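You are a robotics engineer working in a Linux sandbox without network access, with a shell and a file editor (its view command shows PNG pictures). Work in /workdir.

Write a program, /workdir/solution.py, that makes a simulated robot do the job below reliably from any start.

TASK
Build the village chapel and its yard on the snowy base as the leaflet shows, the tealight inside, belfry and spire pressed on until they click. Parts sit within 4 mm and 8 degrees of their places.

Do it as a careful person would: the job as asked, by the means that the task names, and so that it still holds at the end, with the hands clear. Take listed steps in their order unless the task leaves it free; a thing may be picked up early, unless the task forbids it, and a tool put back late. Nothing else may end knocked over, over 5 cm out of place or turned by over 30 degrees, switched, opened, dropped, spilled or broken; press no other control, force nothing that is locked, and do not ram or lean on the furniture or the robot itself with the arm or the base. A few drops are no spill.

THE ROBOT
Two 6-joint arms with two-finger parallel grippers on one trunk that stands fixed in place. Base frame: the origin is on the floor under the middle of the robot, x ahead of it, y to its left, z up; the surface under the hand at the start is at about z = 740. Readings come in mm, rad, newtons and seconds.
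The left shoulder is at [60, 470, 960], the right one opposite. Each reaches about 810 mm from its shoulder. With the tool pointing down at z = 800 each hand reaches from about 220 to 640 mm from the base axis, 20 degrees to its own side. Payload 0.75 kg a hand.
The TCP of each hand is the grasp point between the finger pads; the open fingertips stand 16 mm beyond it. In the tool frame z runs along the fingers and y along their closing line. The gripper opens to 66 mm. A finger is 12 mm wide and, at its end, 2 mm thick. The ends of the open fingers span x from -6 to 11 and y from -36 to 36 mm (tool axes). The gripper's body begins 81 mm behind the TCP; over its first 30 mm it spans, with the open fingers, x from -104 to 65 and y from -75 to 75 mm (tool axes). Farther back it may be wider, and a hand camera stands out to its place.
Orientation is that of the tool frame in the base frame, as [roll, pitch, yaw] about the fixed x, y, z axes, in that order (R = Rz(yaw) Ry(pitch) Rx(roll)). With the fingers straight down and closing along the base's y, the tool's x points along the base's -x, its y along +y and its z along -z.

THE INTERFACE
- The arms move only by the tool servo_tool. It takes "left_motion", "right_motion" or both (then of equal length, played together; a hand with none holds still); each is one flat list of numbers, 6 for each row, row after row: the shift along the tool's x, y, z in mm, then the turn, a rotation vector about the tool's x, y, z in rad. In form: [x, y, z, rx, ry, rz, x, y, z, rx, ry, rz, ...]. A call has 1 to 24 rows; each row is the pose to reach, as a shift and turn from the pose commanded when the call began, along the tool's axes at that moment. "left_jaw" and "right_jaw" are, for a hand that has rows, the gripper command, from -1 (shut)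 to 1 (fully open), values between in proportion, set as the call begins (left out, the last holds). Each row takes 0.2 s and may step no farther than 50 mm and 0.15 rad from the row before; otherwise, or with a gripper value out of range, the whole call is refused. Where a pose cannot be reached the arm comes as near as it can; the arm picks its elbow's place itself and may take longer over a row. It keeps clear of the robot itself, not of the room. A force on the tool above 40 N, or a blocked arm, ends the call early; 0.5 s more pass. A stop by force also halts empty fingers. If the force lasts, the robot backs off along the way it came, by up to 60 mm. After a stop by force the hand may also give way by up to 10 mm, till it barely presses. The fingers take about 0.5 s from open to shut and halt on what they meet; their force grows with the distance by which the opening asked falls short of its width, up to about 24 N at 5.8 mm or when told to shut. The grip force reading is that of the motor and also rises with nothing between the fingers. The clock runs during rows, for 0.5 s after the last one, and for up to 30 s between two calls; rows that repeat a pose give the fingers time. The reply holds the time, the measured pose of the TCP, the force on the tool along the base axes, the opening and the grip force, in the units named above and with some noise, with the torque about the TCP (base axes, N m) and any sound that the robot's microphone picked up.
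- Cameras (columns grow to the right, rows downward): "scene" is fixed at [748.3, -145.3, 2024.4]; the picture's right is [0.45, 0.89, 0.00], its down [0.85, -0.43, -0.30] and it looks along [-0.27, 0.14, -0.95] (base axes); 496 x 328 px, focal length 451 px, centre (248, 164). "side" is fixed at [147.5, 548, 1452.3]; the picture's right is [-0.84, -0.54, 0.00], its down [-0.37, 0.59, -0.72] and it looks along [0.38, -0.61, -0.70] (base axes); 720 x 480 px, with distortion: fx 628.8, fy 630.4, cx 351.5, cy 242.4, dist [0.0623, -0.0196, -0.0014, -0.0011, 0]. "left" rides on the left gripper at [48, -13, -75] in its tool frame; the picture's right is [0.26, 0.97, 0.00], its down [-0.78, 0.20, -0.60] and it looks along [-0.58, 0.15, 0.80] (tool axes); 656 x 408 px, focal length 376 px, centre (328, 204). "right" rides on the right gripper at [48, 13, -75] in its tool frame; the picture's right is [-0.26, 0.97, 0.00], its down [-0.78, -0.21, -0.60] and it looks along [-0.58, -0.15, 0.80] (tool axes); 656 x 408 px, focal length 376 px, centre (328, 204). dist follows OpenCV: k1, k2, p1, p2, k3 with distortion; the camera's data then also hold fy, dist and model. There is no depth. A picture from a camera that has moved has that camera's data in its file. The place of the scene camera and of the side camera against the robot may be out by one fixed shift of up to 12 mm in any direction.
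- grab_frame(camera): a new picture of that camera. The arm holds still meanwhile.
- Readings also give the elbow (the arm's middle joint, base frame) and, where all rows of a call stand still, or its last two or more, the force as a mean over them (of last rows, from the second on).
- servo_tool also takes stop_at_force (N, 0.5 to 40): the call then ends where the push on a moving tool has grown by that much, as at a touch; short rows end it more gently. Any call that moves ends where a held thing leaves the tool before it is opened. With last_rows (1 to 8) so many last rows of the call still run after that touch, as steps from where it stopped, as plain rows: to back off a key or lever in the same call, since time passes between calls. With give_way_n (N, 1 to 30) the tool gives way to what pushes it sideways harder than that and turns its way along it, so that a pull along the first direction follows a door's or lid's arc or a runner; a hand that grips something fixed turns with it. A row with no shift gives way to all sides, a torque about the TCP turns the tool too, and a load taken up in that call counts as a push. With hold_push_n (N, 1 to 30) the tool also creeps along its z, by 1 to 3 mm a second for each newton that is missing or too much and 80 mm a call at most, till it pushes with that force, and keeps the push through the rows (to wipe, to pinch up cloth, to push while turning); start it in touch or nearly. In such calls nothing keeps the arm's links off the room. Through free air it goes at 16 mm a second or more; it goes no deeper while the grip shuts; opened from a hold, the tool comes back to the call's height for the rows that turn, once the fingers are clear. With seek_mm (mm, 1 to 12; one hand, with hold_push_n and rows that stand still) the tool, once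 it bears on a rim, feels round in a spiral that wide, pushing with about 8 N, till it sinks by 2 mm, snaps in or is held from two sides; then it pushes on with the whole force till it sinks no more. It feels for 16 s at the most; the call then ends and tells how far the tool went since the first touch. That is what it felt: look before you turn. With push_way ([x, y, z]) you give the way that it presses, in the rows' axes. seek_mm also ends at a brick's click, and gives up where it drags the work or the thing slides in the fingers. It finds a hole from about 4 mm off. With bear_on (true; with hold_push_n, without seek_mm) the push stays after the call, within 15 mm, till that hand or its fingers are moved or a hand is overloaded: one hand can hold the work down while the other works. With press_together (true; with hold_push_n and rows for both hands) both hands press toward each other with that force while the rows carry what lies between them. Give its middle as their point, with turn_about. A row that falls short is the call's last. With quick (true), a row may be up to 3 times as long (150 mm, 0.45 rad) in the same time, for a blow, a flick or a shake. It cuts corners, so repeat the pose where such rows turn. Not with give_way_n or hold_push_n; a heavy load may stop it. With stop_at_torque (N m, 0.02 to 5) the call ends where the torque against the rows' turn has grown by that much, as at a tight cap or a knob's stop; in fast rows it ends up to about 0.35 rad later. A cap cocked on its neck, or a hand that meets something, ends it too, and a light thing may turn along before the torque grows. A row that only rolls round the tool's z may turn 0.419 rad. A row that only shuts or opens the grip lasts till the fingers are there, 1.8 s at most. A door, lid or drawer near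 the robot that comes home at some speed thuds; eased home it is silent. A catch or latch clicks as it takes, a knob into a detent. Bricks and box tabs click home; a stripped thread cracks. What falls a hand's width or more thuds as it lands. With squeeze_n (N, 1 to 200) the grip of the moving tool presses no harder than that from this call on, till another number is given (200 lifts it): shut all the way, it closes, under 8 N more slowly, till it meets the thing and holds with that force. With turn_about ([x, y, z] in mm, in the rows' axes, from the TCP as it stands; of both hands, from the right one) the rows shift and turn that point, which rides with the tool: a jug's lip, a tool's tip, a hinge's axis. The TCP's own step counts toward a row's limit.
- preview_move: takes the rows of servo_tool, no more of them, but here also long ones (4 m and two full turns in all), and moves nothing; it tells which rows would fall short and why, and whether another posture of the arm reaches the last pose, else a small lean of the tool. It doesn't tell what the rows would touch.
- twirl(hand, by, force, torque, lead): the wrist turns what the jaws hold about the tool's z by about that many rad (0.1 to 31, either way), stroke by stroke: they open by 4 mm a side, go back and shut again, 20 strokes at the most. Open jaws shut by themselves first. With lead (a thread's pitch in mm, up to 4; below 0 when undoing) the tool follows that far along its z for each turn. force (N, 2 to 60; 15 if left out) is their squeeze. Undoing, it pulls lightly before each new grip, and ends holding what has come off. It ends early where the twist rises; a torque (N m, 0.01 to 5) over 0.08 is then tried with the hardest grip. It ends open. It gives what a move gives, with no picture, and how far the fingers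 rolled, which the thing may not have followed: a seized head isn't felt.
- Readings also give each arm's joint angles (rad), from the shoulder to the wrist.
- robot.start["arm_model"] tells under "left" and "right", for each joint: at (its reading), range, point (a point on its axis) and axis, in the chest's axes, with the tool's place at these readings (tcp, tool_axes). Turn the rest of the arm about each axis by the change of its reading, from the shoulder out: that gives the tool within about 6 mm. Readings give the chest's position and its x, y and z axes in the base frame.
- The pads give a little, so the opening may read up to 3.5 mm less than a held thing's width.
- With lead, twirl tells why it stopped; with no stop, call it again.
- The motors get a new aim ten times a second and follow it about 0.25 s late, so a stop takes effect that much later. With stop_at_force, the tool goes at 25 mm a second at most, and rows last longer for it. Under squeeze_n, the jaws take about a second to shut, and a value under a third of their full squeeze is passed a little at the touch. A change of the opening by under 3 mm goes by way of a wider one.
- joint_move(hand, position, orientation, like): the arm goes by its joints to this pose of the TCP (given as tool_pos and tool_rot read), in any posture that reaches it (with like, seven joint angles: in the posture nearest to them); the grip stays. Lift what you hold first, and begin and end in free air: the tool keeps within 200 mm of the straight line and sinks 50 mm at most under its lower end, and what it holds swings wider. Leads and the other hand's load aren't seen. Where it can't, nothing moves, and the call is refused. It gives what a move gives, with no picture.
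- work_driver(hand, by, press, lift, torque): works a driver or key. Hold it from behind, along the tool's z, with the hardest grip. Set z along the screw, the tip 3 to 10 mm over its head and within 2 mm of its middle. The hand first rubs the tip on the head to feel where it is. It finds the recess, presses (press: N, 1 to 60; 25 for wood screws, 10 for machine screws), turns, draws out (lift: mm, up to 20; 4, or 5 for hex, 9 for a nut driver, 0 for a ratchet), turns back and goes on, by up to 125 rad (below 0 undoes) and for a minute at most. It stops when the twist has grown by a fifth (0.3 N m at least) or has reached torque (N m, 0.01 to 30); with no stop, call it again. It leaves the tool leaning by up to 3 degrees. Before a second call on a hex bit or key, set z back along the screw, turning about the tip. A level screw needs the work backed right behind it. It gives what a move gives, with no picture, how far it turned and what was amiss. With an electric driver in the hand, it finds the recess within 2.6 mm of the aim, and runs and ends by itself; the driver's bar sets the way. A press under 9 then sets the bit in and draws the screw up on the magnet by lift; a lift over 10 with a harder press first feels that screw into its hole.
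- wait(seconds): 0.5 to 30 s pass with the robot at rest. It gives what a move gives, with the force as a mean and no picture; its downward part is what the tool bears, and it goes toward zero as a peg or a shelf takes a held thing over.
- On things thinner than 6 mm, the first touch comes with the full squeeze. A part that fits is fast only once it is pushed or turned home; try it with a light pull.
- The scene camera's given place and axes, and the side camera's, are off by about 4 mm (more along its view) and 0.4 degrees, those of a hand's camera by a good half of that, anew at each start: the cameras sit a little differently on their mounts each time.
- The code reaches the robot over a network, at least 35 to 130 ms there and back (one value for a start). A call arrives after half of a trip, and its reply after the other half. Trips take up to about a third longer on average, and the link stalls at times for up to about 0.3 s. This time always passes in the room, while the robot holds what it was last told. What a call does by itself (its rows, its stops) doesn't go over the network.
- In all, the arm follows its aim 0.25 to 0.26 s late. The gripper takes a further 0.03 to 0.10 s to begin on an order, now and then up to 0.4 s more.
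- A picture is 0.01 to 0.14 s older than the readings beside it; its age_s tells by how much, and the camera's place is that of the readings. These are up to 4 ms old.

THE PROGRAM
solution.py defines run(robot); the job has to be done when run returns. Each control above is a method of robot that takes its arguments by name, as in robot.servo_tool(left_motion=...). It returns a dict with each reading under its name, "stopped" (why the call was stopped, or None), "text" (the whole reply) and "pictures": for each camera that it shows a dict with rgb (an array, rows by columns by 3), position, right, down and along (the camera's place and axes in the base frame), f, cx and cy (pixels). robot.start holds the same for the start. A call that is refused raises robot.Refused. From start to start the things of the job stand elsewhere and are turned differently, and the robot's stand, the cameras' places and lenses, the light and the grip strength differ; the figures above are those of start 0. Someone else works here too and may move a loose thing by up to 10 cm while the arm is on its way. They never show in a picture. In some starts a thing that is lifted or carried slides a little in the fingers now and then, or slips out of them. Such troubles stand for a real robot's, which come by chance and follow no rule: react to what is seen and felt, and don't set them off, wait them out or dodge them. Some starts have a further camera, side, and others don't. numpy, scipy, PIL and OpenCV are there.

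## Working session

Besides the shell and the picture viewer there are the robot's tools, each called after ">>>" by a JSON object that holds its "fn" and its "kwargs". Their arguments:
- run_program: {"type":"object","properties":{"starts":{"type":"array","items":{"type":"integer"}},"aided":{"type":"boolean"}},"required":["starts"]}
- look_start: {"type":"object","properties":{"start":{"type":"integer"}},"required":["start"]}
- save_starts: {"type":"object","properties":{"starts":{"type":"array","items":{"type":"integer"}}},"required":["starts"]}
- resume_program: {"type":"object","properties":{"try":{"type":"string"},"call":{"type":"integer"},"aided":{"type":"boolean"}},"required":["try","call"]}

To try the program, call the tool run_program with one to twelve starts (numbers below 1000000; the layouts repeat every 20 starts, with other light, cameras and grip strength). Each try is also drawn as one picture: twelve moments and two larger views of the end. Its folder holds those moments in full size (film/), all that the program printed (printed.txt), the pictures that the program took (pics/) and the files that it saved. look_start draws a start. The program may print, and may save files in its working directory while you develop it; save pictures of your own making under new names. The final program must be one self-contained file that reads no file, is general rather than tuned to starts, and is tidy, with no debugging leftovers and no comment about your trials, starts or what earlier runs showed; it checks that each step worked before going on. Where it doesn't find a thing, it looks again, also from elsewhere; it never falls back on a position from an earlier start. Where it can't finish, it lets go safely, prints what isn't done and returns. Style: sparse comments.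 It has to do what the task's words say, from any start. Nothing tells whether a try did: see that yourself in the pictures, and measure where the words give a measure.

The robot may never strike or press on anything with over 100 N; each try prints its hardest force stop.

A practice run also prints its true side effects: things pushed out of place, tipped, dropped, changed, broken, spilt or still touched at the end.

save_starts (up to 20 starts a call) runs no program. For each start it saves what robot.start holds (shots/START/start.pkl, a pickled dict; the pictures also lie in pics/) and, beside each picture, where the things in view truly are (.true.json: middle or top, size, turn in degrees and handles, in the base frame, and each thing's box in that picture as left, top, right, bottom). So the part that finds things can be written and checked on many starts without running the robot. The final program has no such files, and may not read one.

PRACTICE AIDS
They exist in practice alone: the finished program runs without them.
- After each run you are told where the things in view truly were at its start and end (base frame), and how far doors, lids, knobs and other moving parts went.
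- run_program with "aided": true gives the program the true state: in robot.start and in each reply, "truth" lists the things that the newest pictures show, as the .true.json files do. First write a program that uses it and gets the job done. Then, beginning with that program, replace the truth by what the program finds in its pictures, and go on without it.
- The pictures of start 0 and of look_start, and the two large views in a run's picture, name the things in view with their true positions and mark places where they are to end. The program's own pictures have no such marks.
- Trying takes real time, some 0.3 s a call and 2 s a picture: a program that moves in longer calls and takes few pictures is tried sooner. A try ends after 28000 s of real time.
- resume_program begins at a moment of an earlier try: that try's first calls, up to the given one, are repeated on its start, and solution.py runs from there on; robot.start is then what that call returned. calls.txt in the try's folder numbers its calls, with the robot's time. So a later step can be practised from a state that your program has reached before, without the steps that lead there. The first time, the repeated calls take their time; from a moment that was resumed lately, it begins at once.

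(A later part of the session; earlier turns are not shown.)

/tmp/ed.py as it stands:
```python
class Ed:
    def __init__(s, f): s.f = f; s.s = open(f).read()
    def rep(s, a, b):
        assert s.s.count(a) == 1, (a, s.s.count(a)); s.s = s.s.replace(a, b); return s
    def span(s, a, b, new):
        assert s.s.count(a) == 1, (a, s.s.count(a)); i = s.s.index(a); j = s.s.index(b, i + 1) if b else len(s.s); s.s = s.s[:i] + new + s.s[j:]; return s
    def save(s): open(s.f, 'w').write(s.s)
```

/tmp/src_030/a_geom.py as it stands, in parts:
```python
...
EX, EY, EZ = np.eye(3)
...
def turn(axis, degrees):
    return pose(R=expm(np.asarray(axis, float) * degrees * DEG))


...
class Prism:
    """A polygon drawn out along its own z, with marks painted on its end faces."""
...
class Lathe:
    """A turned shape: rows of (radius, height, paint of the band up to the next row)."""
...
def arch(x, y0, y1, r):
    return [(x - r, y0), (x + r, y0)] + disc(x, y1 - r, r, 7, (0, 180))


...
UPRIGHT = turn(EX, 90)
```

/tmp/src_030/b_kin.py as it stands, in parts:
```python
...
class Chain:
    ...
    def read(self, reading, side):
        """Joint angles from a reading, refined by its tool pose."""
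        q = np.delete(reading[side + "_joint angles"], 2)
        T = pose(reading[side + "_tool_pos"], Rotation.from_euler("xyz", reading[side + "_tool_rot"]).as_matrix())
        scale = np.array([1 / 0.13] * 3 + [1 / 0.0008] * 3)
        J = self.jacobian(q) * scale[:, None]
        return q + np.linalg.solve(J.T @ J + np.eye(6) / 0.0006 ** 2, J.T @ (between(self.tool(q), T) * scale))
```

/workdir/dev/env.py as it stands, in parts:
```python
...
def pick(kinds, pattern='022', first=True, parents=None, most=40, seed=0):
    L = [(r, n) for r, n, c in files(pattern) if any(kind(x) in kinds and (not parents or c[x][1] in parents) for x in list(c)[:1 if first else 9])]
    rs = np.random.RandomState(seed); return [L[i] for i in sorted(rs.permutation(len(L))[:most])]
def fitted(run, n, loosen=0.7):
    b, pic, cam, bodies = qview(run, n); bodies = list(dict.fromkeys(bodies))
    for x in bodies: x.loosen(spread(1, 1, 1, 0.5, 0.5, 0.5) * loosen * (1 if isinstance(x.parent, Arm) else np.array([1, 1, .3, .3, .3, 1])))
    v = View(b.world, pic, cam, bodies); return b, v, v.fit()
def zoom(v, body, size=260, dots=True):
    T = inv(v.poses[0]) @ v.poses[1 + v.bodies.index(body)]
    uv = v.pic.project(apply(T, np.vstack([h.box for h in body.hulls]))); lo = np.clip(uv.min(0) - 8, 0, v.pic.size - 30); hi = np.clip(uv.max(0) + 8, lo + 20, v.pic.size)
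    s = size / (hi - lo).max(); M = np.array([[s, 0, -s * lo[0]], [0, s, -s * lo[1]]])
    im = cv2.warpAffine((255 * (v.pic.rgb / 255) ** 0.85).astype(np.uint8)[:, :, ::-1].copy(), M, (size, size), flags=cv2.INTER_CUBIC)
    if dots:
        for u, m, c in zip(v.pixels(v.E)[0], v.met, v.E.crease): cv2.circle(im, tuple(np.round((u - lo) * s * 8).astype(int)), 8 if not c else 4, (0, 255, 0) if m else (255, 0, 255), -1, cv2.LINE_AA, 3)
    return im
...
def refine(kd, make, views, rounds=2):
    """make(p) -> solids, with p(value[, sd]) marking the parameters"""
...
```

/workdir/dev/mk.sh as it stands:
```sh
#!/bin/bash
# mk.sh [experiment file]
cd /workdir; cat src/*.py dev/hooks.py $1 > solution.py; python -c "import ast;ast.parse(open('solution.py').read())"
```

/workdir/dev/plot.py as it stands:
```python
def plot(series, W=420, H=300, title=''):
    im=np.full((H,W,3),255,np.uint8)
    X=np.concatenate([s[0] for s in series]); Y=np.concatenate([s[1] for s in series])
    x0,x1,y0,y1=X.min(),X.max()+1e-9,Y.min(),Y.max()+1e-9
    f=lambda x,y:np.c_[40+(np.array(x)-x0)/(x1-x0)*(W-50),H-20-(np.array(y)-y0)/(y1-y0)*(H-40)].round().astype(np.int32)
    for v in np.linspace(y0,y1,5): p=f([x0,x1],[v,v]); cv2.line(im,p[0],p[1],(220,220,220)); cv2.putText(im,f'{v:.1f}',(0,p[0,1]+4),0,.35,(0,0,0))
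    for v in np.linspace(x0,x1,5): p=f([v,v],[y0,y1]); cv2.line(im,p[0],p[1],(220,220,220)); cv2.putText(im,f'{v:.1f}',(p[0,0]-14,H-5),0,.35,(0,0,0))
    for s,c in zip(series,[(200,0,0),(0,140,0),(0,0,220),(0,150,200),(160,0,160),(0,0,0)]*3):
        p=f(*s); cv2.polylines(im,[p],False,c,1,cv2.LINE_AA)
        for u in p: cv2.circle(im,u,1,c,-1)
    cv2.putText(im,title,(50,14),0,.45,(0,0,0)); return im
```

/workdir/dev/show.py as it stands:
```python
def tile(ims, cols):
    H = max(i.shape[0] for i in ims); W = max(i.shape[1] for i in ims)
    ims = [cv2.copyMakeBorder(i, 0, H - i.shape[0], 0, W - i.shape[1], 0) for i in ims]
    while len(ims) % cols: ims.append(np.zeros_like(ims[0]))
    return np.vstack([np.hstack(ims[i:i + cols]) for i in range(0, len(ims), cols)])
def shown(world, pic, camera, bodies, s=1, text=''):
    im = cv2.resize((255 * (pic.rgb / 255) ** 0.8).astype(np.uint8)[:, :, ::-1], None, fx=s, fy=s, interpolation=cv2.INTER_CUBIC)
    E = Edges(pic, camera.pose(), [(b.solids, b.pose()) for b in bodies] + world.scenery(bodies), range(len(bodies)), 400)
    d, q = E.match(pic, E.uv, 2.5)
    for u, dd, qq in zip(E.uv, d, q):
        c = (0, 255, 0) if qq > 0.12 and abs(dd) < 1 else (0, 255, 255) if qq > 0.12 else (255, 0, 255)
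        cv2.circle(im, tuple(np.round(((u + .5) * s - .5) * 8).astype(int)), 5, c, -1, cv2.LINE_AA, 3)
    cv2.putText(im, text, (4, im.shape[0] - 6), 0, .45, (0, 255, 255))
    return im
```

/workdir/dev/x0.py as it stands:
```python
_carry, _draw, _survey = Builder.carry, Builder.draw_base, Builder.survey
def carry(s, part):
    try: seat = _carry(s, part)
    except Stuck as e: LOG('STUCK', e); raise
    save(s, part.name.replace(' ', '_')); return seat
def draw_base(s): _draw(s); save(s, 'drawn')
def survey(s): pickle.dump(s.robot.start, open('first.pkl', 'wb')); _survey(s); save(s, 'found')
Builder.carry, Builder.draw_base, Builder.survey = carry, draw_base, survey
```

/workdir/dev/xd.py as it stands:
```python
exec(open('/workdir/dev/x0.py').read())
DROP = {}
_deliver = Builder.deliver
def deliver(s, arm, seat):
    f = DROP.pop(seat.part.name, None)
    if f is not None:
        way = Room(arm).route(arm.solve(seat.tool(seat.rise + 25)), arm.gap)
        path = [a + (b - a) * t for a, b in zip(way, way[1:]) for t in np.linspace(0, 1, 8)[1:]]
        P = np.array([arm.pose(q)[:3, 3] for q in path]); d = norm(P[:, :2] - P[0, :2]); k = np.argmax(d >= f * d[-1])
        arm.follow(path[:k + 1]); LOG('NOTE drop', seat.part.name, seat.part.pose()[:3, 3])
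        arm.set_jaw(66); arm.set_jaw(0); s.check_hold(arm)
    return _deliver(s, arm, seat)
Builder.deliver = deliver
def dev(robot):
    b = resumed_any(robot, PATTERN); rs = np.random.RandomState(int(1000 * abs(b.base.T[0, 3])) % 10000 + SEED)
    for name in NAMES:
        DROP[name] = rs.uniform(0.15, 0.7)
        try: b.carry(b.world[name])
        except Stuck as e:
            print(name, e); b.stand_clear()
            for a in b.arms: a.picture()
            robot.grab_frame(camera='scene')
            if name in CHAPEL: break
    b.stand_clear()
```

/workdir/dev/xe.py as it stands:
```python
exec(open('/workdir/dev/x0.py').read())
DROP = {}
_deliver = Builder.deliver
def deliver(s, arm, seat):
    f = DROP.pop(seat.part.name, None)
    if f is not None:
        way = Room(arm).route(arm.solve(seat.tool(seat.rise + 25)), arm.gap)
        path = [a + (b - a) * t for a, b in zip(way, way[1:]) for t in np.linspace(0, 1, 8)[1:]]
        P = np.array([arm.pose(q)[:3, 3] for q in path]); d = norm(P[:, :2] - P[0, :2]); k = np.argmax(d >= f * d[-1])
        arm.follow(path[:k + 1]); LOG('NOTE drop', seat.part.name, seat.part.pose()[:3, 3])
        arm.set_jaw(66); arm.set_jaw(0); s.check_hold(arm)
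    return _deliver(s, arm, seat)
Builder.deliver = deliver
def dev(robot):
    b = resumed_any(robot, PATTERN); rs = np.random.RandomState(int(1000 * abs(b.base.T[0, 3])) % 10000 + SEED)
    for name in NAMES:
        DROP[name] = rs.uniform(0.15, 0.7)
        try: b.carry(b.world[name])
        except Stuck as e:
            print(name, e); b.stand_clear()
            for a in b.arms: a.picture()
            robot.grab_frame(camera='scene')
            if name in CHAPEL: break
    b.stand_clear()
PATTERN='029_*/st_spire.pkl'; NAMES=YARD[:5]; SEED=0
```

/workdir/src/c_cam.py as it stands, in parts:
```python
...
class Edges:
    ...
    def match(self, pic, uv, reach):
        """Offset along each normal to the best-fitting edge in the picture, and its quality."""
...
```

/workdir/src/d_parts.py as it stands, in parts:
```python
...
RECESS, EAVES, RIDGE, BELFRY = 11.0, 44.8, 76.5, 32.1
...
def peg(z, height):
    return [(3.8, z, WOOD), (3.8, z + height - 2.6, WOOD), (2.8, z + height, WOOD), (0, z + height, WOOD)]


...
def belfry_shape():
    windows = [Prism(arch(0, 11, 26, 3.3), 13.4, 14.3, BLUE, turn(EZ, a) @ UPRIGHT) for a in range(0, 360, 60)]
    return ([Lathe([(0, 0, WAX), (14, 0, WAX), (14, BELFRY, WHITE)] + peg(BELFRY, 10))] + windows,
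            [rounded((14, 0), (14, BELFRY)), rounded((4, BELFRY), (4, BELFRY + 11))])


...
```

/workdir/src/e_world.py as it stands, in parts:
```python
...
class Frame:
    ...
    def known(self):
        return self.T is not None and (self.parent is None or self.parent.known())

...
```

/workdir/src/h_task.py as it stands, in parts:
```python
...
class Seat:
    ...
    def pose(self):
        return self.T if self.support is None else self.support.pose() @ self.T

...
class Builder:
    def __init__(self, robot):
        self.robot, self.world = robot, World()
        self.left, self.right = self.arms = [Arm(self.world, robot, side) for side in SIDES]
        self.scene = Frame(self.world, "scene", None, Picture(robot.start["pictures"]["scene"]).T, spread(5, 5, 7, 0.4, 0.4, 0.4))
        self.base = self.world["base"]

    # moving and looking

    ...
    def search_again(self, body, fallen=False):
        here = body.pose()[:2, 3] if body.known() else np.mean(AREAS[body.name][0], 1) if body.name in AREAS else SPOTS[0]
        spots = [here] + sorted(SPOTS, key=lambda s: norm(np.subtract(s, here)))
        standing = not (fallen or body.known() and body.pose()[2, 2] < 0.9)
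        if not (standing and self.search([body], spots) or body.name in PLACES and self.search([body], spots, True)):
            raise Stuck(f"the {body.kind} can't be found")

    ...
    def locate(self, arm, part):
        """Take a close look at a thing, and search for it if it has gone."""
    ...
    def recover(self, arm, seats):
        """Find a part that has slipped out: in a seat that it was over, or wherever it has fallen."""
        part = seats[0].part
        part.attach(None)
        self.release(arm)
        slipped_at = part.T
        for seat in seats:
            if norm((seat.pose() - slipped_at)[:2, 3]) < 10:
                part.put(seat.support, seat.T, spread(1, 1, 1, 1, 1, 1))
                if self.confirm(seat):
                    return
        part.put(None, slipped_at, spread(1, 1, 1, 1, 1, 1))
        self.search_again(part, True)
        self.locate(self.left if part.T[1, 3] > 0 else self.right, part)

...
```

View /workdir/view/m.png

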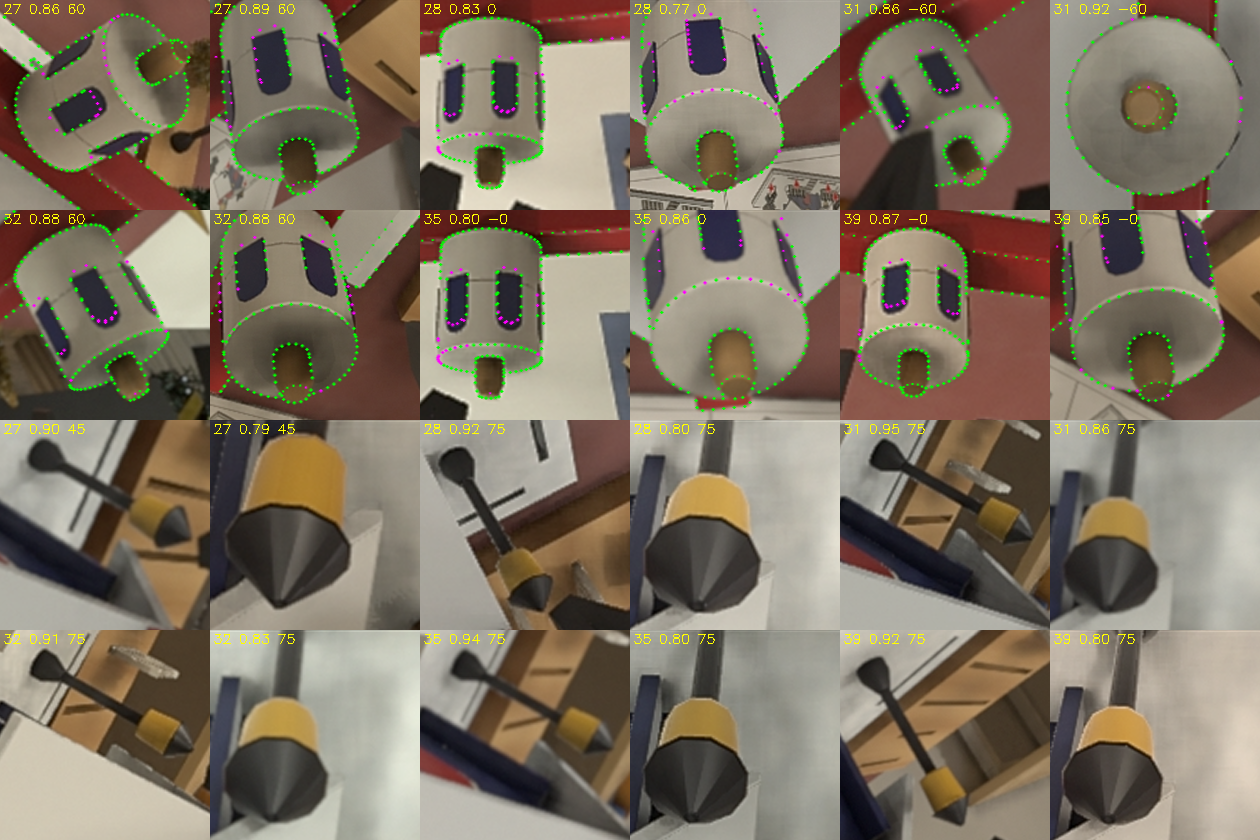

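```bash
cd /workdir && cat > dev/t15.py <<'EOF'
exec(open('dev/env.py').read())
LOG=lambda *a:None
V=[]
for d in sorted(glob.glob('runs/033_*')):
    L=open(d+'/log.txt').read().splitlines()
    n0=int(re.match(r'\[(\d+)',[l for l in L if 'PLAN belfry' in l][-1])[1]); n1=int(re.match(r'\[(\d+)',[l for l in L if 'PLACED belfry' in l][0])[1])
    V+=[(r,n) for r,n in pick(['belfry'],'033',first=False,most=999) if r==d[5:] and n0<n<=n1]
print(len(V))
def make(p):
    a=arch(0,p(11.5),p(27),p(3.3,0.5)); r=p(14.3,0.3)
    w=[Prism(a,13.4,r,BLUE,turn(EZ,t)@UPRIGHT) for t in range(0,360,60)]
    R=p(14,0.2); H=p(BELFRY,0.3)
    return [Lathe([(0,0,WAX),(R,0,WAX),(R,H,WHITE)]+peg(H,10))]+w
refine('belfry',make,V[::2],3)
EOF
python dev/t15.py; grep -n "def arch" -A4 src/a_geom.py; grep -E "peck|PLAN wall|PLACED|seat" runs/033_start28/log.txt | sed -n '/PLAN wall 1/,/PLACED wall 1/p' | cut -c1-130
```

```text
67
belfry 34 share [0.79 0.85 0.9 ]
belfry 34 share [0.86 0.91 0.97]
belfry 34 share [0.87 0.93 0.97]
  11.5>12.18(0.08)  27>27.94(0.07)  3.3>3.49(0.02)  14.3>14.13(0.04)  14>14.00(0.02)  32.1>32.10(0.05)
259:def arch(x, y0, y1, r):
260-    return [(x - r, y0), (x + r, y0)] + disc(x, y1 - r, r, 7, (0, 180))
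261-
262-
263-def mirrored(half):
[125 171s] PLAN wall 1 left 2.53 base [17. 25.  0.] [-49.   0.  52.] 5 40
[127 174s] PLAN wall 1 left 2.54 base [17. 25.  0.] [-49.   0.  52.] 5 40
[145 194s] peck 0 [-0.24  0.13 72.51 -0.24  0.16  0.21] [0. 0.]
[147 195s] peck 1 [-0.77  0.25 69.13  0.01  0.21 -0.11] [0.09 0.18]
[151 199s] peck 2 [-0.07 -0.05 69.12  0.04  0.17 -0.16] [0.68 0.12]
[153 201s] peck 3 [ 1.16 -0.44 75.5  -0.29  0.05  0.19] [0.8  0.31]
[159 206s] peck 0 [ 2.41 -1.5  48.54 -0.62 -0.33  0.02] [0.8  0.31]
[161 208s] peck 1 [ 0.16  1.13 40.63 -0.07  0.07  0.1 ] [0.49 1.1 ]
[165 212s] peck 2 [ 0.59 -1.56 47.22 -0.65  0.01  0.  ] [0.46 0.67]
[167 214s] peck 3 [-0.53  0.75 40.59 -0.18  0.17 -0.04] [0.46 1.  ]
[169 216s] peck 4 [-0.01  1.08 42.41 -0.21 -0.01  0.01] [0.01 1.63]
[173 220s] peck 5 [ 0.32 -0.44 45.27 -0.45  0.09  0.14] [0.42 1.15]
[175 222s] peck 6 [-1.06  1.21 40.33 -0.05 -0.02 -0.2 ] [-0.36  1.21]
[177 224s] peck 7 [-0.88 -0.4  43.28 -0.45  0.06 -0.07] [-0.92  1.13]
[181 228s] peck 8 [ 0.72  0.62 42.31 -0.23  0.06 -0.16] [0.67 1.26]
[183 230s] peck 9 [-0.82  0.32 42.79 -0.29  0.01 -0.21] [-0.99  1.73]
[185 232s] peck 10 [-0.47  1.19 45.58 -0.43 -0.12  0.17] [-0.61  2.29]
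[189 236s] peck 11 [ 0.28  1.32 43.53 -0.36  0.18  0.03] [0.58 2.29]
[197 245s] peck 0 [ 0.04  0.15 69.4   0.18  0.17 -0.04] [0. 0.]
[203 251s] peck 0 [ 0.48 -0.53 42.24 -0.11 -0.04  0.18] [0. 0.]
[209 256s] peck 0 [ 0.97 -2.42 40.3  -0.74 -0.25  0.09] [0. 0.]
[212 261s] seat [-0.09 -0.62 -0.05 -0.16 -0.04 -0.19] [ 0.1 -2.3  2.7] 
[215 263s] seated [ 0.24 -0.59  0.19 -0.15 -0.13  0.09]
[219 267s] PLACED wall 1 [True, None] [-0.   -0.57 -0.33 -0.28 -0.05 -0.08]
```

```bash
cd /workdir && sed -i 's/Prism(arch(0, 11, 26, 3.3), 13.4, 14.3, BLUE/Prism(arch(0, 12.2, 27.9, 3.5), 13.4, 14.15, BLUE/' src/d_parts.py && grep -n "windows =" src/d_parts.py && for d in runs/033_*; do echo $d $(grep -E "saved (drawn|wall_2|roof|spire)" $d/log.txt | sed 's/ [0-9]*s\] saved//'); done; (cat dev/xd.py; echo "PATTERN='033_*/st_wall_2.pkl'; NAMES=['roof','belfry','spire']; SEED=0") > dev/xe.py; dev/mk.sh dev/xe.py
```

```text
75:    windows = [Prism(arch(0, 12.2, 27.9, 3.5), 13.4, 14.15, BLUE, turn(EZ, a) @ UPRIGHT) for a in range(0, 360, 60)]
runs/033_start27 [44 drawn [243 wall_2 [279 roof [355 spire
runs/033_start28 [26 drawn [269 wall_2 [300 roof [376 spire
runs/033_start31 [25 drawn [213 wall_2 [244 roof [311 spire
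runs/033_start32 [41 drawn [230 wall_2 [273 roof [339 spire
runs/033_start35 [27 drawn [250 wall_2 [282 roof [353 spire
runs/033_start39 [42 drawn [266 wall_2 [310 roof [385 spire
```

>>> {"fn": "resume_program", "kwargs": {"try": "033_start31", "call": 213}}

```text
start 31: the program ran to its end; ended at 407 s after 40 calls; force stops 0; side effects: none; picture: runs/034_start31/film.png
truly, at the start (base frame, mm): snowy base middle [478.0, -6.0, 750.0], turned -91.0 degrees; battery tealight middle [348.0, -295.0, 761.0], turned -92.0 degrees; door gable middle [560.0, 202.0, 804.0], turned -94.0 degrees; window gable middle [599.0, 199.0, 804.0], turned -94.0 degrees; chapel wall middle [482.0, 207.0, 778.0], turned -94.0 degrees; chapel wall middle [521.0, 204.0, 778.0], turned -94.0 degrees; snowy roof middle [587.0, -238.0, 784.0], turned -95.0 degrees; picket fence middle [327.0, 218.0, 766.0], turned -94.0 degrees; picket fence middle [366.0, 216.0, 766.0], turned -94.0 degrees; picket fence middle [404.0, 213.0, 766.0], turned -94.0 degrees; picket fence middle [443.0, 210.0, 766.0], turned -94.0 degrees; snowman middle [295.0, 78.0, 776.0], turned -91.0 degrees; brush tree middle [294.0, 18.0, 781.0], turned -91.0 degrees; brush tree middle [293.0, -42.0, 781.0], turned -91.0 degrees; street lantern middle [292.0, -102.0, 790.0], turned -91.0 degrees; tall brush tree middle [291.0, -162.0, 796.0], turned -91.0 degrees
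truly, at the end (base frame, mm): snowy base middle [478.0, -6.0, 750.0], turned -91.0 degrees; battery tealight middle [504.0, 14.0, 770.0], turned 153.0 degrees; door gable middle [466.0, 14.0, 807.0], turned -91.0 degrees; window gable middle [539.0, 14.0, 807.0], turned -91.0 degrees; chapel wall middle [502.0, -23.0, 792.0], turned -1.0 degrees; chapel wall middle [503.0, 51.0, 792.0], turned -1.0 degrees; snowy roof middle [589.0, -83.0, 825.0], turned -73.0 degrees; picket fence middle [326.0, 218.0, 766.0], turned -94.0 degrees; picket fence middle [365.0, 216.0, 766.0], turned -94.0 degrees; picket fence middle [403.0, 213.0, 766.0], turned -94.0 degrees; picket fence middle [442.0, 210.0, 766.0], turned -94.0 degrees; snowman middle [295.0, 78.0, 776.0], turned -91.0 degrees; brush tree middle [294.0, 18.0, 781.0], turned -91.0 degrees; brush tree middle [293.0, -42.0, 781.0], turned -91.0 degrees; street lantern middle [292.0, -102.0, 790.0], turned -91.0 degrees; tall brush tree middle [291.0, -162.0, 796.0], turned -91.0 degrees
resumed (np.float64(0.0010329203493708054), '/workdir/runs/033_start31/st_wall_2.pkl')
roof the roof can't be found
```

```bash
cd /workdir && grep -v "  move" runs/034_start31/log.txt | cut -c1-170 | tail -40; ls runs/034_start31/pics | tail -12
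```

```text
[213 167s] PLAN roof right 1.23 base [-20.   24.   44.8] [ -0. -14.  72.] 15.4 40
[217 172s]   view 217_0 right roof:162/165 |u| 1.6 moved [-0.03  0.8   0.92  0.16 -0.05  0.13]
[217 172s] PLAN roof right 1.23 base [-20.   24.   44.8] [ -0. -14.  72.] 15.4 40
[219 174s]   view 219_0 right roof:118/127 |u| 1.5 moved [ 0.35  0.72  0.62  0.08 -0.16 -0.07]
[224 177s]   view 224_0 right roof:90/134 |u| 1.9 moved [-0.13 -0.32  0.64  0.17 -0.12 -0.09]
[228 181s] NOTE drop roof [561.77 -80.34 883.49]
[230 182s] LOST roof [561.43 -79.84 883.67]
[234 191s] spot fallen roof [(0.11, array([604., -51., 740.]))]
[234 191s]   view 234_0 right roof:23/167 |u| 1.8 moved [-7.13 -2.39 -8.19 -0.54 -5.98  1.66]
[236 199s] spot fallen roof [(0.13, array([640., -32., 740.]))]
[236 199s]   view 236_0 right roof:35/142 |u| 2.4 moved [-4.39  0.02  1.53  7.14 -3.38  5.18]
[238 207s] spot fallen roof [(0.04, array([ 428., -333.,  740.]))]
[240 215s] spot fallen roof [(0.03, array([ 474., -183.,  740.]))]
[242 223s] spot fallen roof [(0.03, array([231., -62., 740.]))]
[245 235s] spot fallen roof [(0.04, array([491.,  50., 740.]))]
[247 244s] spot fallen roof [(0.03, array([219., -31., 740.]))]
[249 253s] spot fallen roof [(0.03, array([373.,  81., 740.]))]
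[249 253s] STUCK the roof can't be found
[253 257s] saved end
282_left.json
282_left.png
285_left.json
285_left.png
287_left.json
287_left.png
289_left.json
289_left.png
290_right.json
290_right.png
291_scene.json
291_scene.png
```

```bash
cd /workdir && ls runs/034_start31/v; python -c "
import cv2,numpy as np
a=cv2.imread('runs/034_start31/v/0234_0.jpg'); b=cv2.imread('runs/034_start31/v/0236_0.jpg'); cv2.imwrite('view/m.png',np.hstack([a,b]))"
```

```text
0217_0.jpg
0217_0.pkl
0219_0.jpg
0219_0.pkl
0224_0.jpg
0224_0.pkl
0234_0.jpg
0234_0.pkl
0236_0.jpg
0236_0.pkl
```

View /workdir/view/m.png

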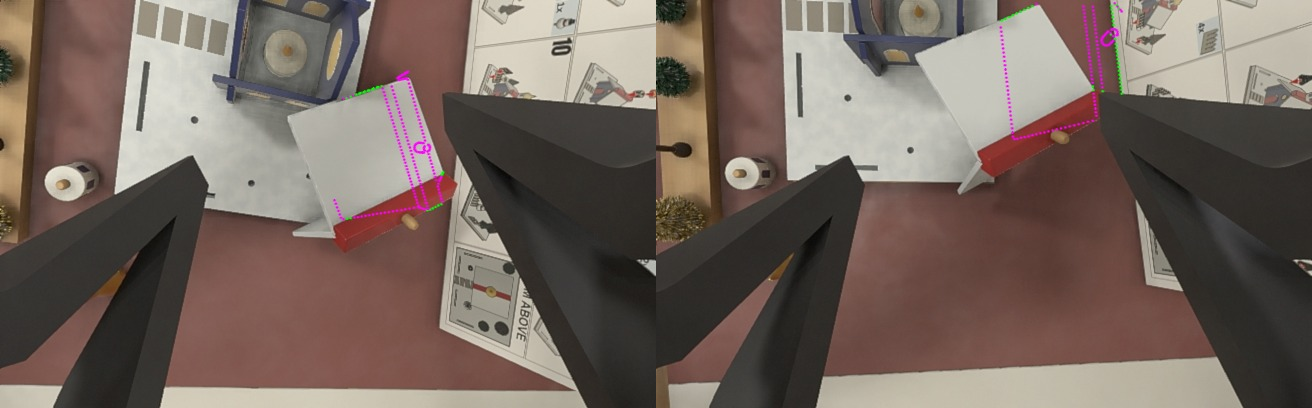

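```bash
cd /workdir && for r in 018 019 020 021 022 023 024 025 026 027 028 029 033; do n=$(ls -d runs/${r}_* 2>/dev/null | wc -l); echo "$r n=$n: $(grep -H -E 'LOST|thud' runs/${r}_*/log.txt 2>/dev/null | cut -c6-110 | tr '\n' ';')"; done; cat dev/slides.py
```

```text
018 n=0: 
019 n=0: 
020 n=1: 
021 n=4: 
022 n=6: 
023 n=12: 023_start14/log.txt:[473 672s]   text ['heard: thud', 'stopped in row 15 (right hand): the held thing lef;023_start14/log.txt:[474 673s] LOST tree 2 [409.16 -64.45 832.59];023_start18/log.txt:[348 492s]   text ['heard: thud', 'stopped in row 6 (left hand): the held thing left ;023_start18/log.txt:[349 492s] LOST tree 1 [427.49  38.07 881.49];
024 n=1: 
025 n=1: 
026 n=1: 
027 n=12: 
028 n=8: 
029 n=8: 
033 n=6: 
"""for each carry: change of the part's pose in the hand between the lift and the last view before release"""
exec(open('dev/env.py').read())
b = Builder(Fake(start(0)))
for d in sorted(sum((glob.glob(f'runs/{a}*') for a in sys.argv[1:]),[]), key=lambda d:(d[:8],int(d.split('start')[1]))):
    rec = {}
    for f in sorted(glob.glob(d + '/v/*_0.pkl')):
        s = pickle.load(open(f, 'rb'))['state']
        for x in s['frames']:
            if 'name' in x and x['name'] != 'camera' and x['parent'] is not None and 'q' in s['frames'][x['parent']]:
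                rec.setdefault(x['name'], []).append((int(f[-10:-6]), x['T']))
    out = []
    for name, L in rec.items():
        T0 = L[0][1]; T1 = L[min(3, len(L) - 1)][1]
        pad = apply(inv(T0), PAD); dp = apply(T1, pad) - PAD; dr = logm(T1[:3, :3] @ T0[:3, :3].T) / DEG
        if norm(dp) > 2.0 or norm(dr) > 3: out.append(f'{name}@{L[0][0]} {dp.round(1)} {dr.round(0)}')
    print(d[5:], ' | '.join(out))
```

```bash
cd /workdir && (cat dev/xd.py; echo "PATTERN='033_*/st_roof.pkl'; NAMES=['belfry','spire']; SEED=0") > dev/xe.py; dev/mk.sh dev/xe.py
```

```text
(no output)
```

>>> {"fn": "resume_program", "kwargs": {"try": "033_start31", "call": 244}}

```text
start 31: the program ran to its end; ended at 923 s after 260 calls; force stops 0; side effects: none; picture: runs/035_start31/film.png
truly, at the start (base frame, mm): snowy base middle [478.0, -6.0, 750.0], turned -91.0 degrees; battery tealight middle [348.0, -295.0, 761.0], turned -92.0 degrees; door gable middle [560.0, 202.0, 804.0], turned -94.0 degrees; window gable middle [599.0, 199.0, 804.0], turned -94.0 degrees; chapel wall middle [482.0, 207.0, 778.0], turned -94.0 degrees; chapel wall middle [521.0, 204.0, 778.0], turned -94.0 degrees; snowy roof middle [587.0, -238.0, 784.0], turned -95.0 degrees; picket fence middle [327.0, 218.0, 766.0], turned -94.0 degrees; picket fence middle [366.0, 216.0, 766.0], turned -94.0 degrees; picket fence middle [404.0, 213.0, 766.0], turned -94.0 degrees; picket fence middle [443.0, 210.0, 766.0], turned -94.0 degrees; snowman middle [295.0, 78.0, 776.0], turned -91.0 degrees; brush tree middle [294.0, 18.0, 781.0], turned -91.0 degrees; brush tree middle [293.0, -42.0, 781.0], turned -91.0 degrees; street lantern middle [292.0, -102.0, 790.0], turned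 -91.0 degrees; tall brush tree middle [291.0, -162.0, 796.0], turned -91.0 degrees
truly, at the end (base frame, mm): snowy base middle [478.0, -6.0, 750.0], turned -91.0 degrees; battery tealight middle [504.0, 14.0, 770.0], turned 153.0 degrees; door gable middle [465.0, 14.0, 807.0], turned -91.0 degrees; window gable middle [539.0, 13.0, 807.0], turned -91.0 degrees; chapel wall middle [502.0, -23.0, 792.0], turned -1.0 degrees; chapel wall middle [504.0, 51.0, 792.0], turned -1.0 degrees; snowy roof middle [502.0, 13.0, 850.0], turned -91.0 degrees; picket fence middle [326.0, 218.0, 766.0], turned -94.0 degrees; picket fence middle [365.0, 216.0, 766.0], turned -94.0 degrees; picket fence middle [403.0, 213.0, 766.0], turned -94.0 degrees; picket fence middle [442.0, 210.0, 766.0], turned -94.0 degrees; snowman middle [295.0, 78.0, 776.0], turned -91.0 degrees; brush tree middle [294.0, 18.0, 781.0], turned -91.0 degrees; brush tree middle [293.0, -42.0, 781.0], turned -91.0 degrees; street lantern middle [292.0, -102.0, 790.0], turned -91.0 degrees; tall brush tree middle [291.0, -162.0, 796.0], turned -91.0 degrees
resumed (np.float64(0.0011375996860538509), '/workdir/runs/033_start31/st_roof.pkl')
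```

```bash
cd /workdir && d=$(ls -d runs/* | tail -1); echo $d; grep -E "NOTE|LOST|spot|PLAN|PLACED|STUCK|BACK|STOPPED" $d/log.txt | cut -c1-170 | tail -40
```

```text
runs/035_start31
[309 162s] spot belfry 0.09445598 [ 213.5  -185.28  740.  ]
[312 165s] spot belfry 0.083604254 [559.62 111.29 740.  ]
[315 168s] spot belfry 0.22180642 [ 469.79 -269.18  740.  ]
[317 170s] spot belfry 0.15241161 [ 555.83 -125.94  740.  ]
[319 172s] spot belfry 0.18739663 [ 479.4  -265.06  740.  ]
[322 185s] spot fallen belfry [(0.06, array([308.,  73., 740.])), (0.1, array([249., 112., 754.]))]
[328 207s] spot fallen belfry [(0.08, array([235., 116., 740.])), (0.09, array([248., 123., 754.]))]
[330 224s] spot fallen belfry [(0.06, array([309.,  69., 740.])), (0.08, array([248., 132., 754.]))]
[332 241s] spot fallen belfry [(0.04, array([358., 235., 740.])), (0.06, array([371., 218., 754.]))]
[335 258s] spot fallen belfry [(0.05, array([ 233., -175.,  740.])), (0.09, array([248., -87., 754.]))]
[338 277s] spot fallen belfry [(0.05, array([476., 250., 740.])), (0.07, array([566., 116., 754.]))]
[341 295s] spot fallen belfry [(0.17, array([ 475., -268.,  740.])), (0.36, array([ 458., -271.,  754.]))]
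[341 295s] merits [0.3  0.65] NOTE pivot
[345 303s] merits [0.78 0.66 0.77 0.92 0.91] NOTE pivot
[345 303s] PLAN belfry right 1.95 roof [ 0.   0.  76.5] [ 0.  0. 17.] 28 60
[349 309s] PLAN belfry right 1.79 roof [ 0.   0.  76.5] [ 0.  0. 17.] 28 60
[383 344s] PLACED belfry [True, True] [-0.07  0.06  0.41 -0.1  -0.05  0.08]
[385 347s] PLAN spire right 1.76 belfry [ 0.   0.  32.1] [ 0. -0. 10.] 31.4 30
[387 351s] PLAN spire right 1.75 belfry [ 0.   0.  32.1] [ 0.  0. 10.] 31.4 30
[398 360s] NOTE drop spire [477.93 -66.65 928.72]
[400 361s] LOST spire [476.7  -67.59 932.17]
[404 371s] spot fallen spire [(0.32, array([ 482., -188.,  740.])), (0.36, array([ 472., -185.,  760.]))]
[408 377s] spot spire 0.30206025 [ 478.5  -189.82  740.  ]
[410 378s] spot spire 0.2899729 [ 477.22 -189.91  740.  ]
[412 380s] spot spire 0.30123478 [ 477.83 -187.04  740.  ]
[414 381s] spot spire 0.30366123 [ 480.26 -188.26  740.  ]
[416 384s] PLAN spire right 1.75 belfry [ 0.   0.  32.1] [ 0.  0. 10.] 31.4 30
[420 388s] spot spire 0.38367677 [ 478.73 -188.51  740.  ]
[422 391s] PLAN spire right 1.75 belfry [ 0.   0.  32.1] [-0. -0. 10.] 31.4 30
[446 424s] LOST spire [501.86  12.67 910.08]
[451 431s] NOTE confirm spire False [0. 0. 0. 0. 0. 0.]
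[454 435s] NOTE confirm spire False [0. 0. 0. 0. 0. 0.]
[457 440s] NOTE confirm spire False [0. 0. 0. 0. 0. 0.]
[459 449s] spot fallen spire [(0.1, array([467., -24., 740.])), (0.08, array([458., -23., 760.]))]
[462 462s] spot fallen spire [(0.05, array([ 563., -122.,  740.])), (0.06, array([602.,   1., 760.]))]
[465 475s] spot fallen spire [(0.37, array([510., 193., 740.])), (0.42, array([504., 186., 760.]))]
[465 475s] merits [0.   0.89] NOTE pivot
[467 480s] PLAN spire left 1.97 belfry [ 0.   0.  32.1] [ 0.  0. 10.] 31.4 65
[469 482s] PLAN spire left 1.98 belfry [ 0.   0.  32.1] [ 0.  0. 10.] 31.4 65
[501 513s] PLACED spire [True, True] [ 0.03  0.01  0.11 -0.    0.02  0.  ]
```

```bash
cd /workdir && grep -E "view" runs/035_start31/log.txt | awk -F'[][ ]' '$2>=404 && $2<=446' | cut -c1-150; cat > dev/t16.py <<'EOF'
exec(open('dev/env.py').read())
LOG=lambda *a:None
ims=[]
for f in sorted(glob.glob('runs/035_start31/v/04[0-4]*_0.pkl')):
    n=int(f[-10:-6])
    try:
        b,v,sh=fitted('035_start31',n,0.01); p=b.world['spire']
        im=zoom(v,p,200); cv2.putText(im,f'{n} {sh.get(p,0):.2f}',(3,13),0,.45,(0,255,255)); ims.append(im)
    except Exception as e: pass
cv2.imwrite('view/m.png',tile(ims[:18],6))
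EOF
python dev/t16.py
```

```text
[404 371s]   view 404_0 right spire:37/55 |u| 2.3 moved [ -0.8    0.41  -2.02  -3.77 -11.05  -0.  ]
[404 371s]   view 404_1 right spire:46/86 |u| 0.8 moved [ 3.47  3.21  0.02 -1.33  2.5   0.  ]
[404 371s]   view 404_2 right spire:37/55 |u| 2.3 moved [ -0.8    0.41  -2.02  -3.77 -11.05  -0.  ]
[406 375s]   view 406_0 right spire:14/75 |u| 0.5 moved [-0.05  0.89 -0.3  -1.08  0.51 -0.  ]
[408 377s]   view 408_0 right spire:15/34 |u| 0.2 moved [-1.5   1.03 -0.    0.    0.   -0.  ]
[410 378s]   view 410_0 right spire:14/38 |u| 0.2 moved [-0.18  1.6  -0.    0.   -0.    0.  ]
[412 380s]   view 412_0 right spire:19/45 |u| 0.2 moved [-1.49 -0.77 -0.   -0.    0.   -0.  ]
[414 381s]   view 414_0 right spire:14/21 |u| 0.1 moved [-0.06 -1.11 -0.   -0.   -0.   -0.  ]
[416 383s]   view 416_0 right spire:27/57 |u| 0.4 moved [ 0.84 -0.24  0.01 -0.    0.    0.  ]
[418 386s]   view 418_0 right spire:22/81 |u| 1.5 moved [ 2.1  -2.21  0.14 -0.01 -0.    0.  ]
[420 388s]   view 420_0 right spire:22/34 |u| 0.2 moved [ 1.28 -0.34  0.   -0.   -0.    0.  ]
[422 390s]   view 422_0 right spire:28/57 |u| 0.5 moved [ 0.45 -1.08  0.02  0.   -0.   -0.  ]
[424 393s]   view 424_0 right ['spire'] None
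[428 394s]   view 428_0 right ['spire'] None
[433 400s]   view 433_0 right spire:0/0 belfry:0/0 base:220/220 |u| 0.6 moved [ 0.01  0.03 -0.   -0.01  0.    0.  ]
[436 405s]   view 436_0 left spire:18/64 belfry:72/83 base:218/218 |u| 2.5 moved [ 0.18 -3.23  1.28 -0.3   0.15  0.18]
[436 405s]   view 436_1 left belfry:63/76 base:218/220 |u| 1.8 moved [ 0.02 -1.06  0.25 -0.16  0.03  0.17]
[436 405s]   view 436_2 left spire:9/64 belfry:67/80 base:217/218 |u| 1.0 moved [-0.94 -1.06  0.69 -0.31  1.2   0.41]
[436 405s]   view 436_3 left belfry:63/76 base:218/220 |u| 0.5 moved [ 0.06 -0.01  0.08 -0.02 -0.03  0.03]
[436 405s]   view 436_4 left spire:13/44 belfry:66/79 base:216/217 |u| 0.9 moved [ -0.93  -2.33   0.52 -10.86  -0.01  -1.11]
[436 406s]   view 436_5 left belfry:63/76 base:217/219 |u| 0.4 moved [ 0.04 -0.    0.05 -0.01 -0.03  0.02]
[439 408s]   view 438_0 left spire:12/54 belfry:70/75 base:211/216 |u| 0.6 moved [-1.03 -1.67  0.84 -2.93  0.79  0.03]
[439 408s]   view 438_1 left belfry:66/70 base:209/220 |u| 0.4 moved [ 0.06 -0.04  0.01  0.01 -0.04  0.02]
[439 408s]   view 439_0 right spire:0/0 belfry:0/0 base:220/220 |u| 1.0 moved [-0.01  0.01 -0.01 -0.    0.   -0.  ]
[439 408s]   view 438_2 left spire:18/58 belfry:72/76 base:214/217 |u| 1.0 moved [-1.74 -1.17  4.26 -1.75  5.14  1.88]
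[439 408s]   view 438_3 left belfry:67/70 base:211/220 |u| 0.3 moved [ 0.04 -0.01  0.01  0.01 -0.04  0.01]
[439 408s]   view 439_1 right spire:0/0 belfry:0/0 base:220/220 |u| 0.4 moved [-0.    0.01 -0.   -0.   -0.    0.  ]
[439 409s]   view 438_4 left spire:26/73 belfry:71/75 base:215/218 |u| 1.7 moved [ 0.35  2.02  8.84  7.16 10.06  4.69]
[439 409s]   view 438_5 left belfry:66/70 base:210/220 |u| 0.3 moved [ 0.03 -0.01  0.01  0.01 -0.03  0.01]
[439 409s]   view 439_2 right spire:0/0 belfry:0/0 base:220/220 |u| 0.3 moved [-0.    0.01 -0.   -0.   -0.    0.  ]
[442 412s]   view 442_0 left spire:19/38 belfry:26/71 base:214/220 |u| 1.2 moved [  0.25  -3.36   0.7  -14.67  -4.04  -3.05]
[442 412s]   view 442_1 left spire:16/28 belfry:26/70 base:216/220 |u| 0.8 moved [ 0.34 -1.42  0.24 -3.94 -1.51 -0.97]
[442 412s]   view 442_2 left spire:14/43 belfry:20/67 base:216/220 |u| 0.8 moved [-0.48 -0.9   0.83 -0.    0.78  0.3 ]
[442 413s]   view 442_3 left spire:14/62 belfry:23/67 base:211/215 |u| 1.2 moved [ 0.04  0.23  5.72 -3.34  2.67  0.67]
[442 413s]   view 442_4 left spire:27/73 belfry:25/68 base:216/219 |u| 1.7 moved [-0.51  2.19  4.93 12.92 12.31  5.91]
[442 413s]   view 442_5 left spire:19/38 belfry:26/71 base:216/220 |u| 1.2 moved [  0.26  -3.36   0.7  -14.69  -4.08  -3.07]
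[442 413s]   view 442_6 left spire:27/70 base:218/218 |u| 1.9 moved [-0.43  3.27  5.76 23.59 10.93  6.65]
[442 413s]   view 442_7 left base:209/220 |u| 0.5 moved [-0.03  0.11 -0.06  0.03  0.01  0.01]
[442 414s]   view 442_8 left spire:25/41 belfry:22/70 base:216/220 |u| 1.1 moved [  0.44  -2.7    1.69 -11.72  -6.09  -3.52]
[442 414s]   view 442_9 left spire:20/45 base:218/220 |u| 1.5 moved [-1.32 -0.78  3.36 -1.33 17.3   6.45]
[442 414s]   view 442_10 left base:209/220 |u| 0.3 moved [-0.01  0.04 -0.03  0.02  0.    0.01]
[442 414s]   view 442_11 left spire:23/39 belfry:24/70 base:215/220 |u| 0.9 moved [  0.46  -2.56   1.99 -11.71  -6.13  -3.56]
[442 415s]   view 442_12 left spire:16/46 base:217/220 |u| 1.3 moved [-2.    0.05  3.7   0.14 18.41  7.08]
[442 415s]   view 442_13 left base:209/220 |u| 0.2 moved [-0.01  0.03 -0.01  0.01  0.    0.01]
```

View /workdir/view/m.png

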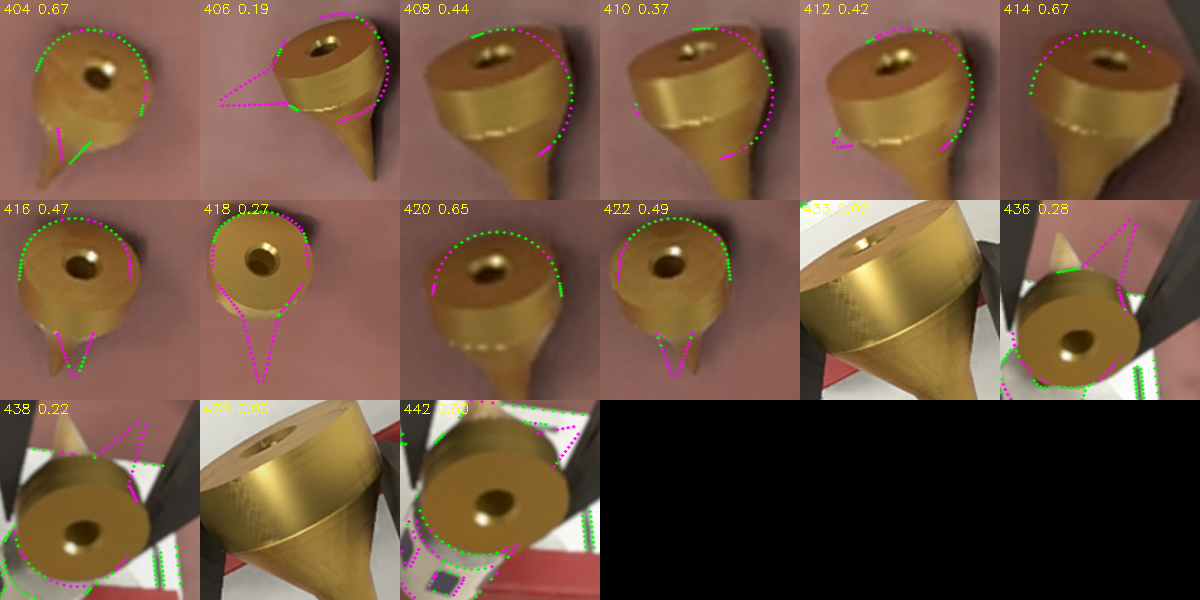

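```bash
cd /workdir && python - <<'EOF'
exec(open('dev/ed.py').read())
Ed('src/h_task.py').rep('''        standing = not (fallen or body.known() and body.pose()[2, 2] < 0.9)
''','''        standing = not (fallen or body.name in self.dropped)
''').rep('''        self.base = self.world["base"]

''','''        self.base, self.dropped = self.world["base"], set()

''').rep('''        self.search_again(part, True)
        self.locate(''','''        self.dropped.add(part.name)
        self.search_again(part)
        self.locate(''').save()
EOF
dev/mk.sh dev/x0.py
```

```text
(no output)
```

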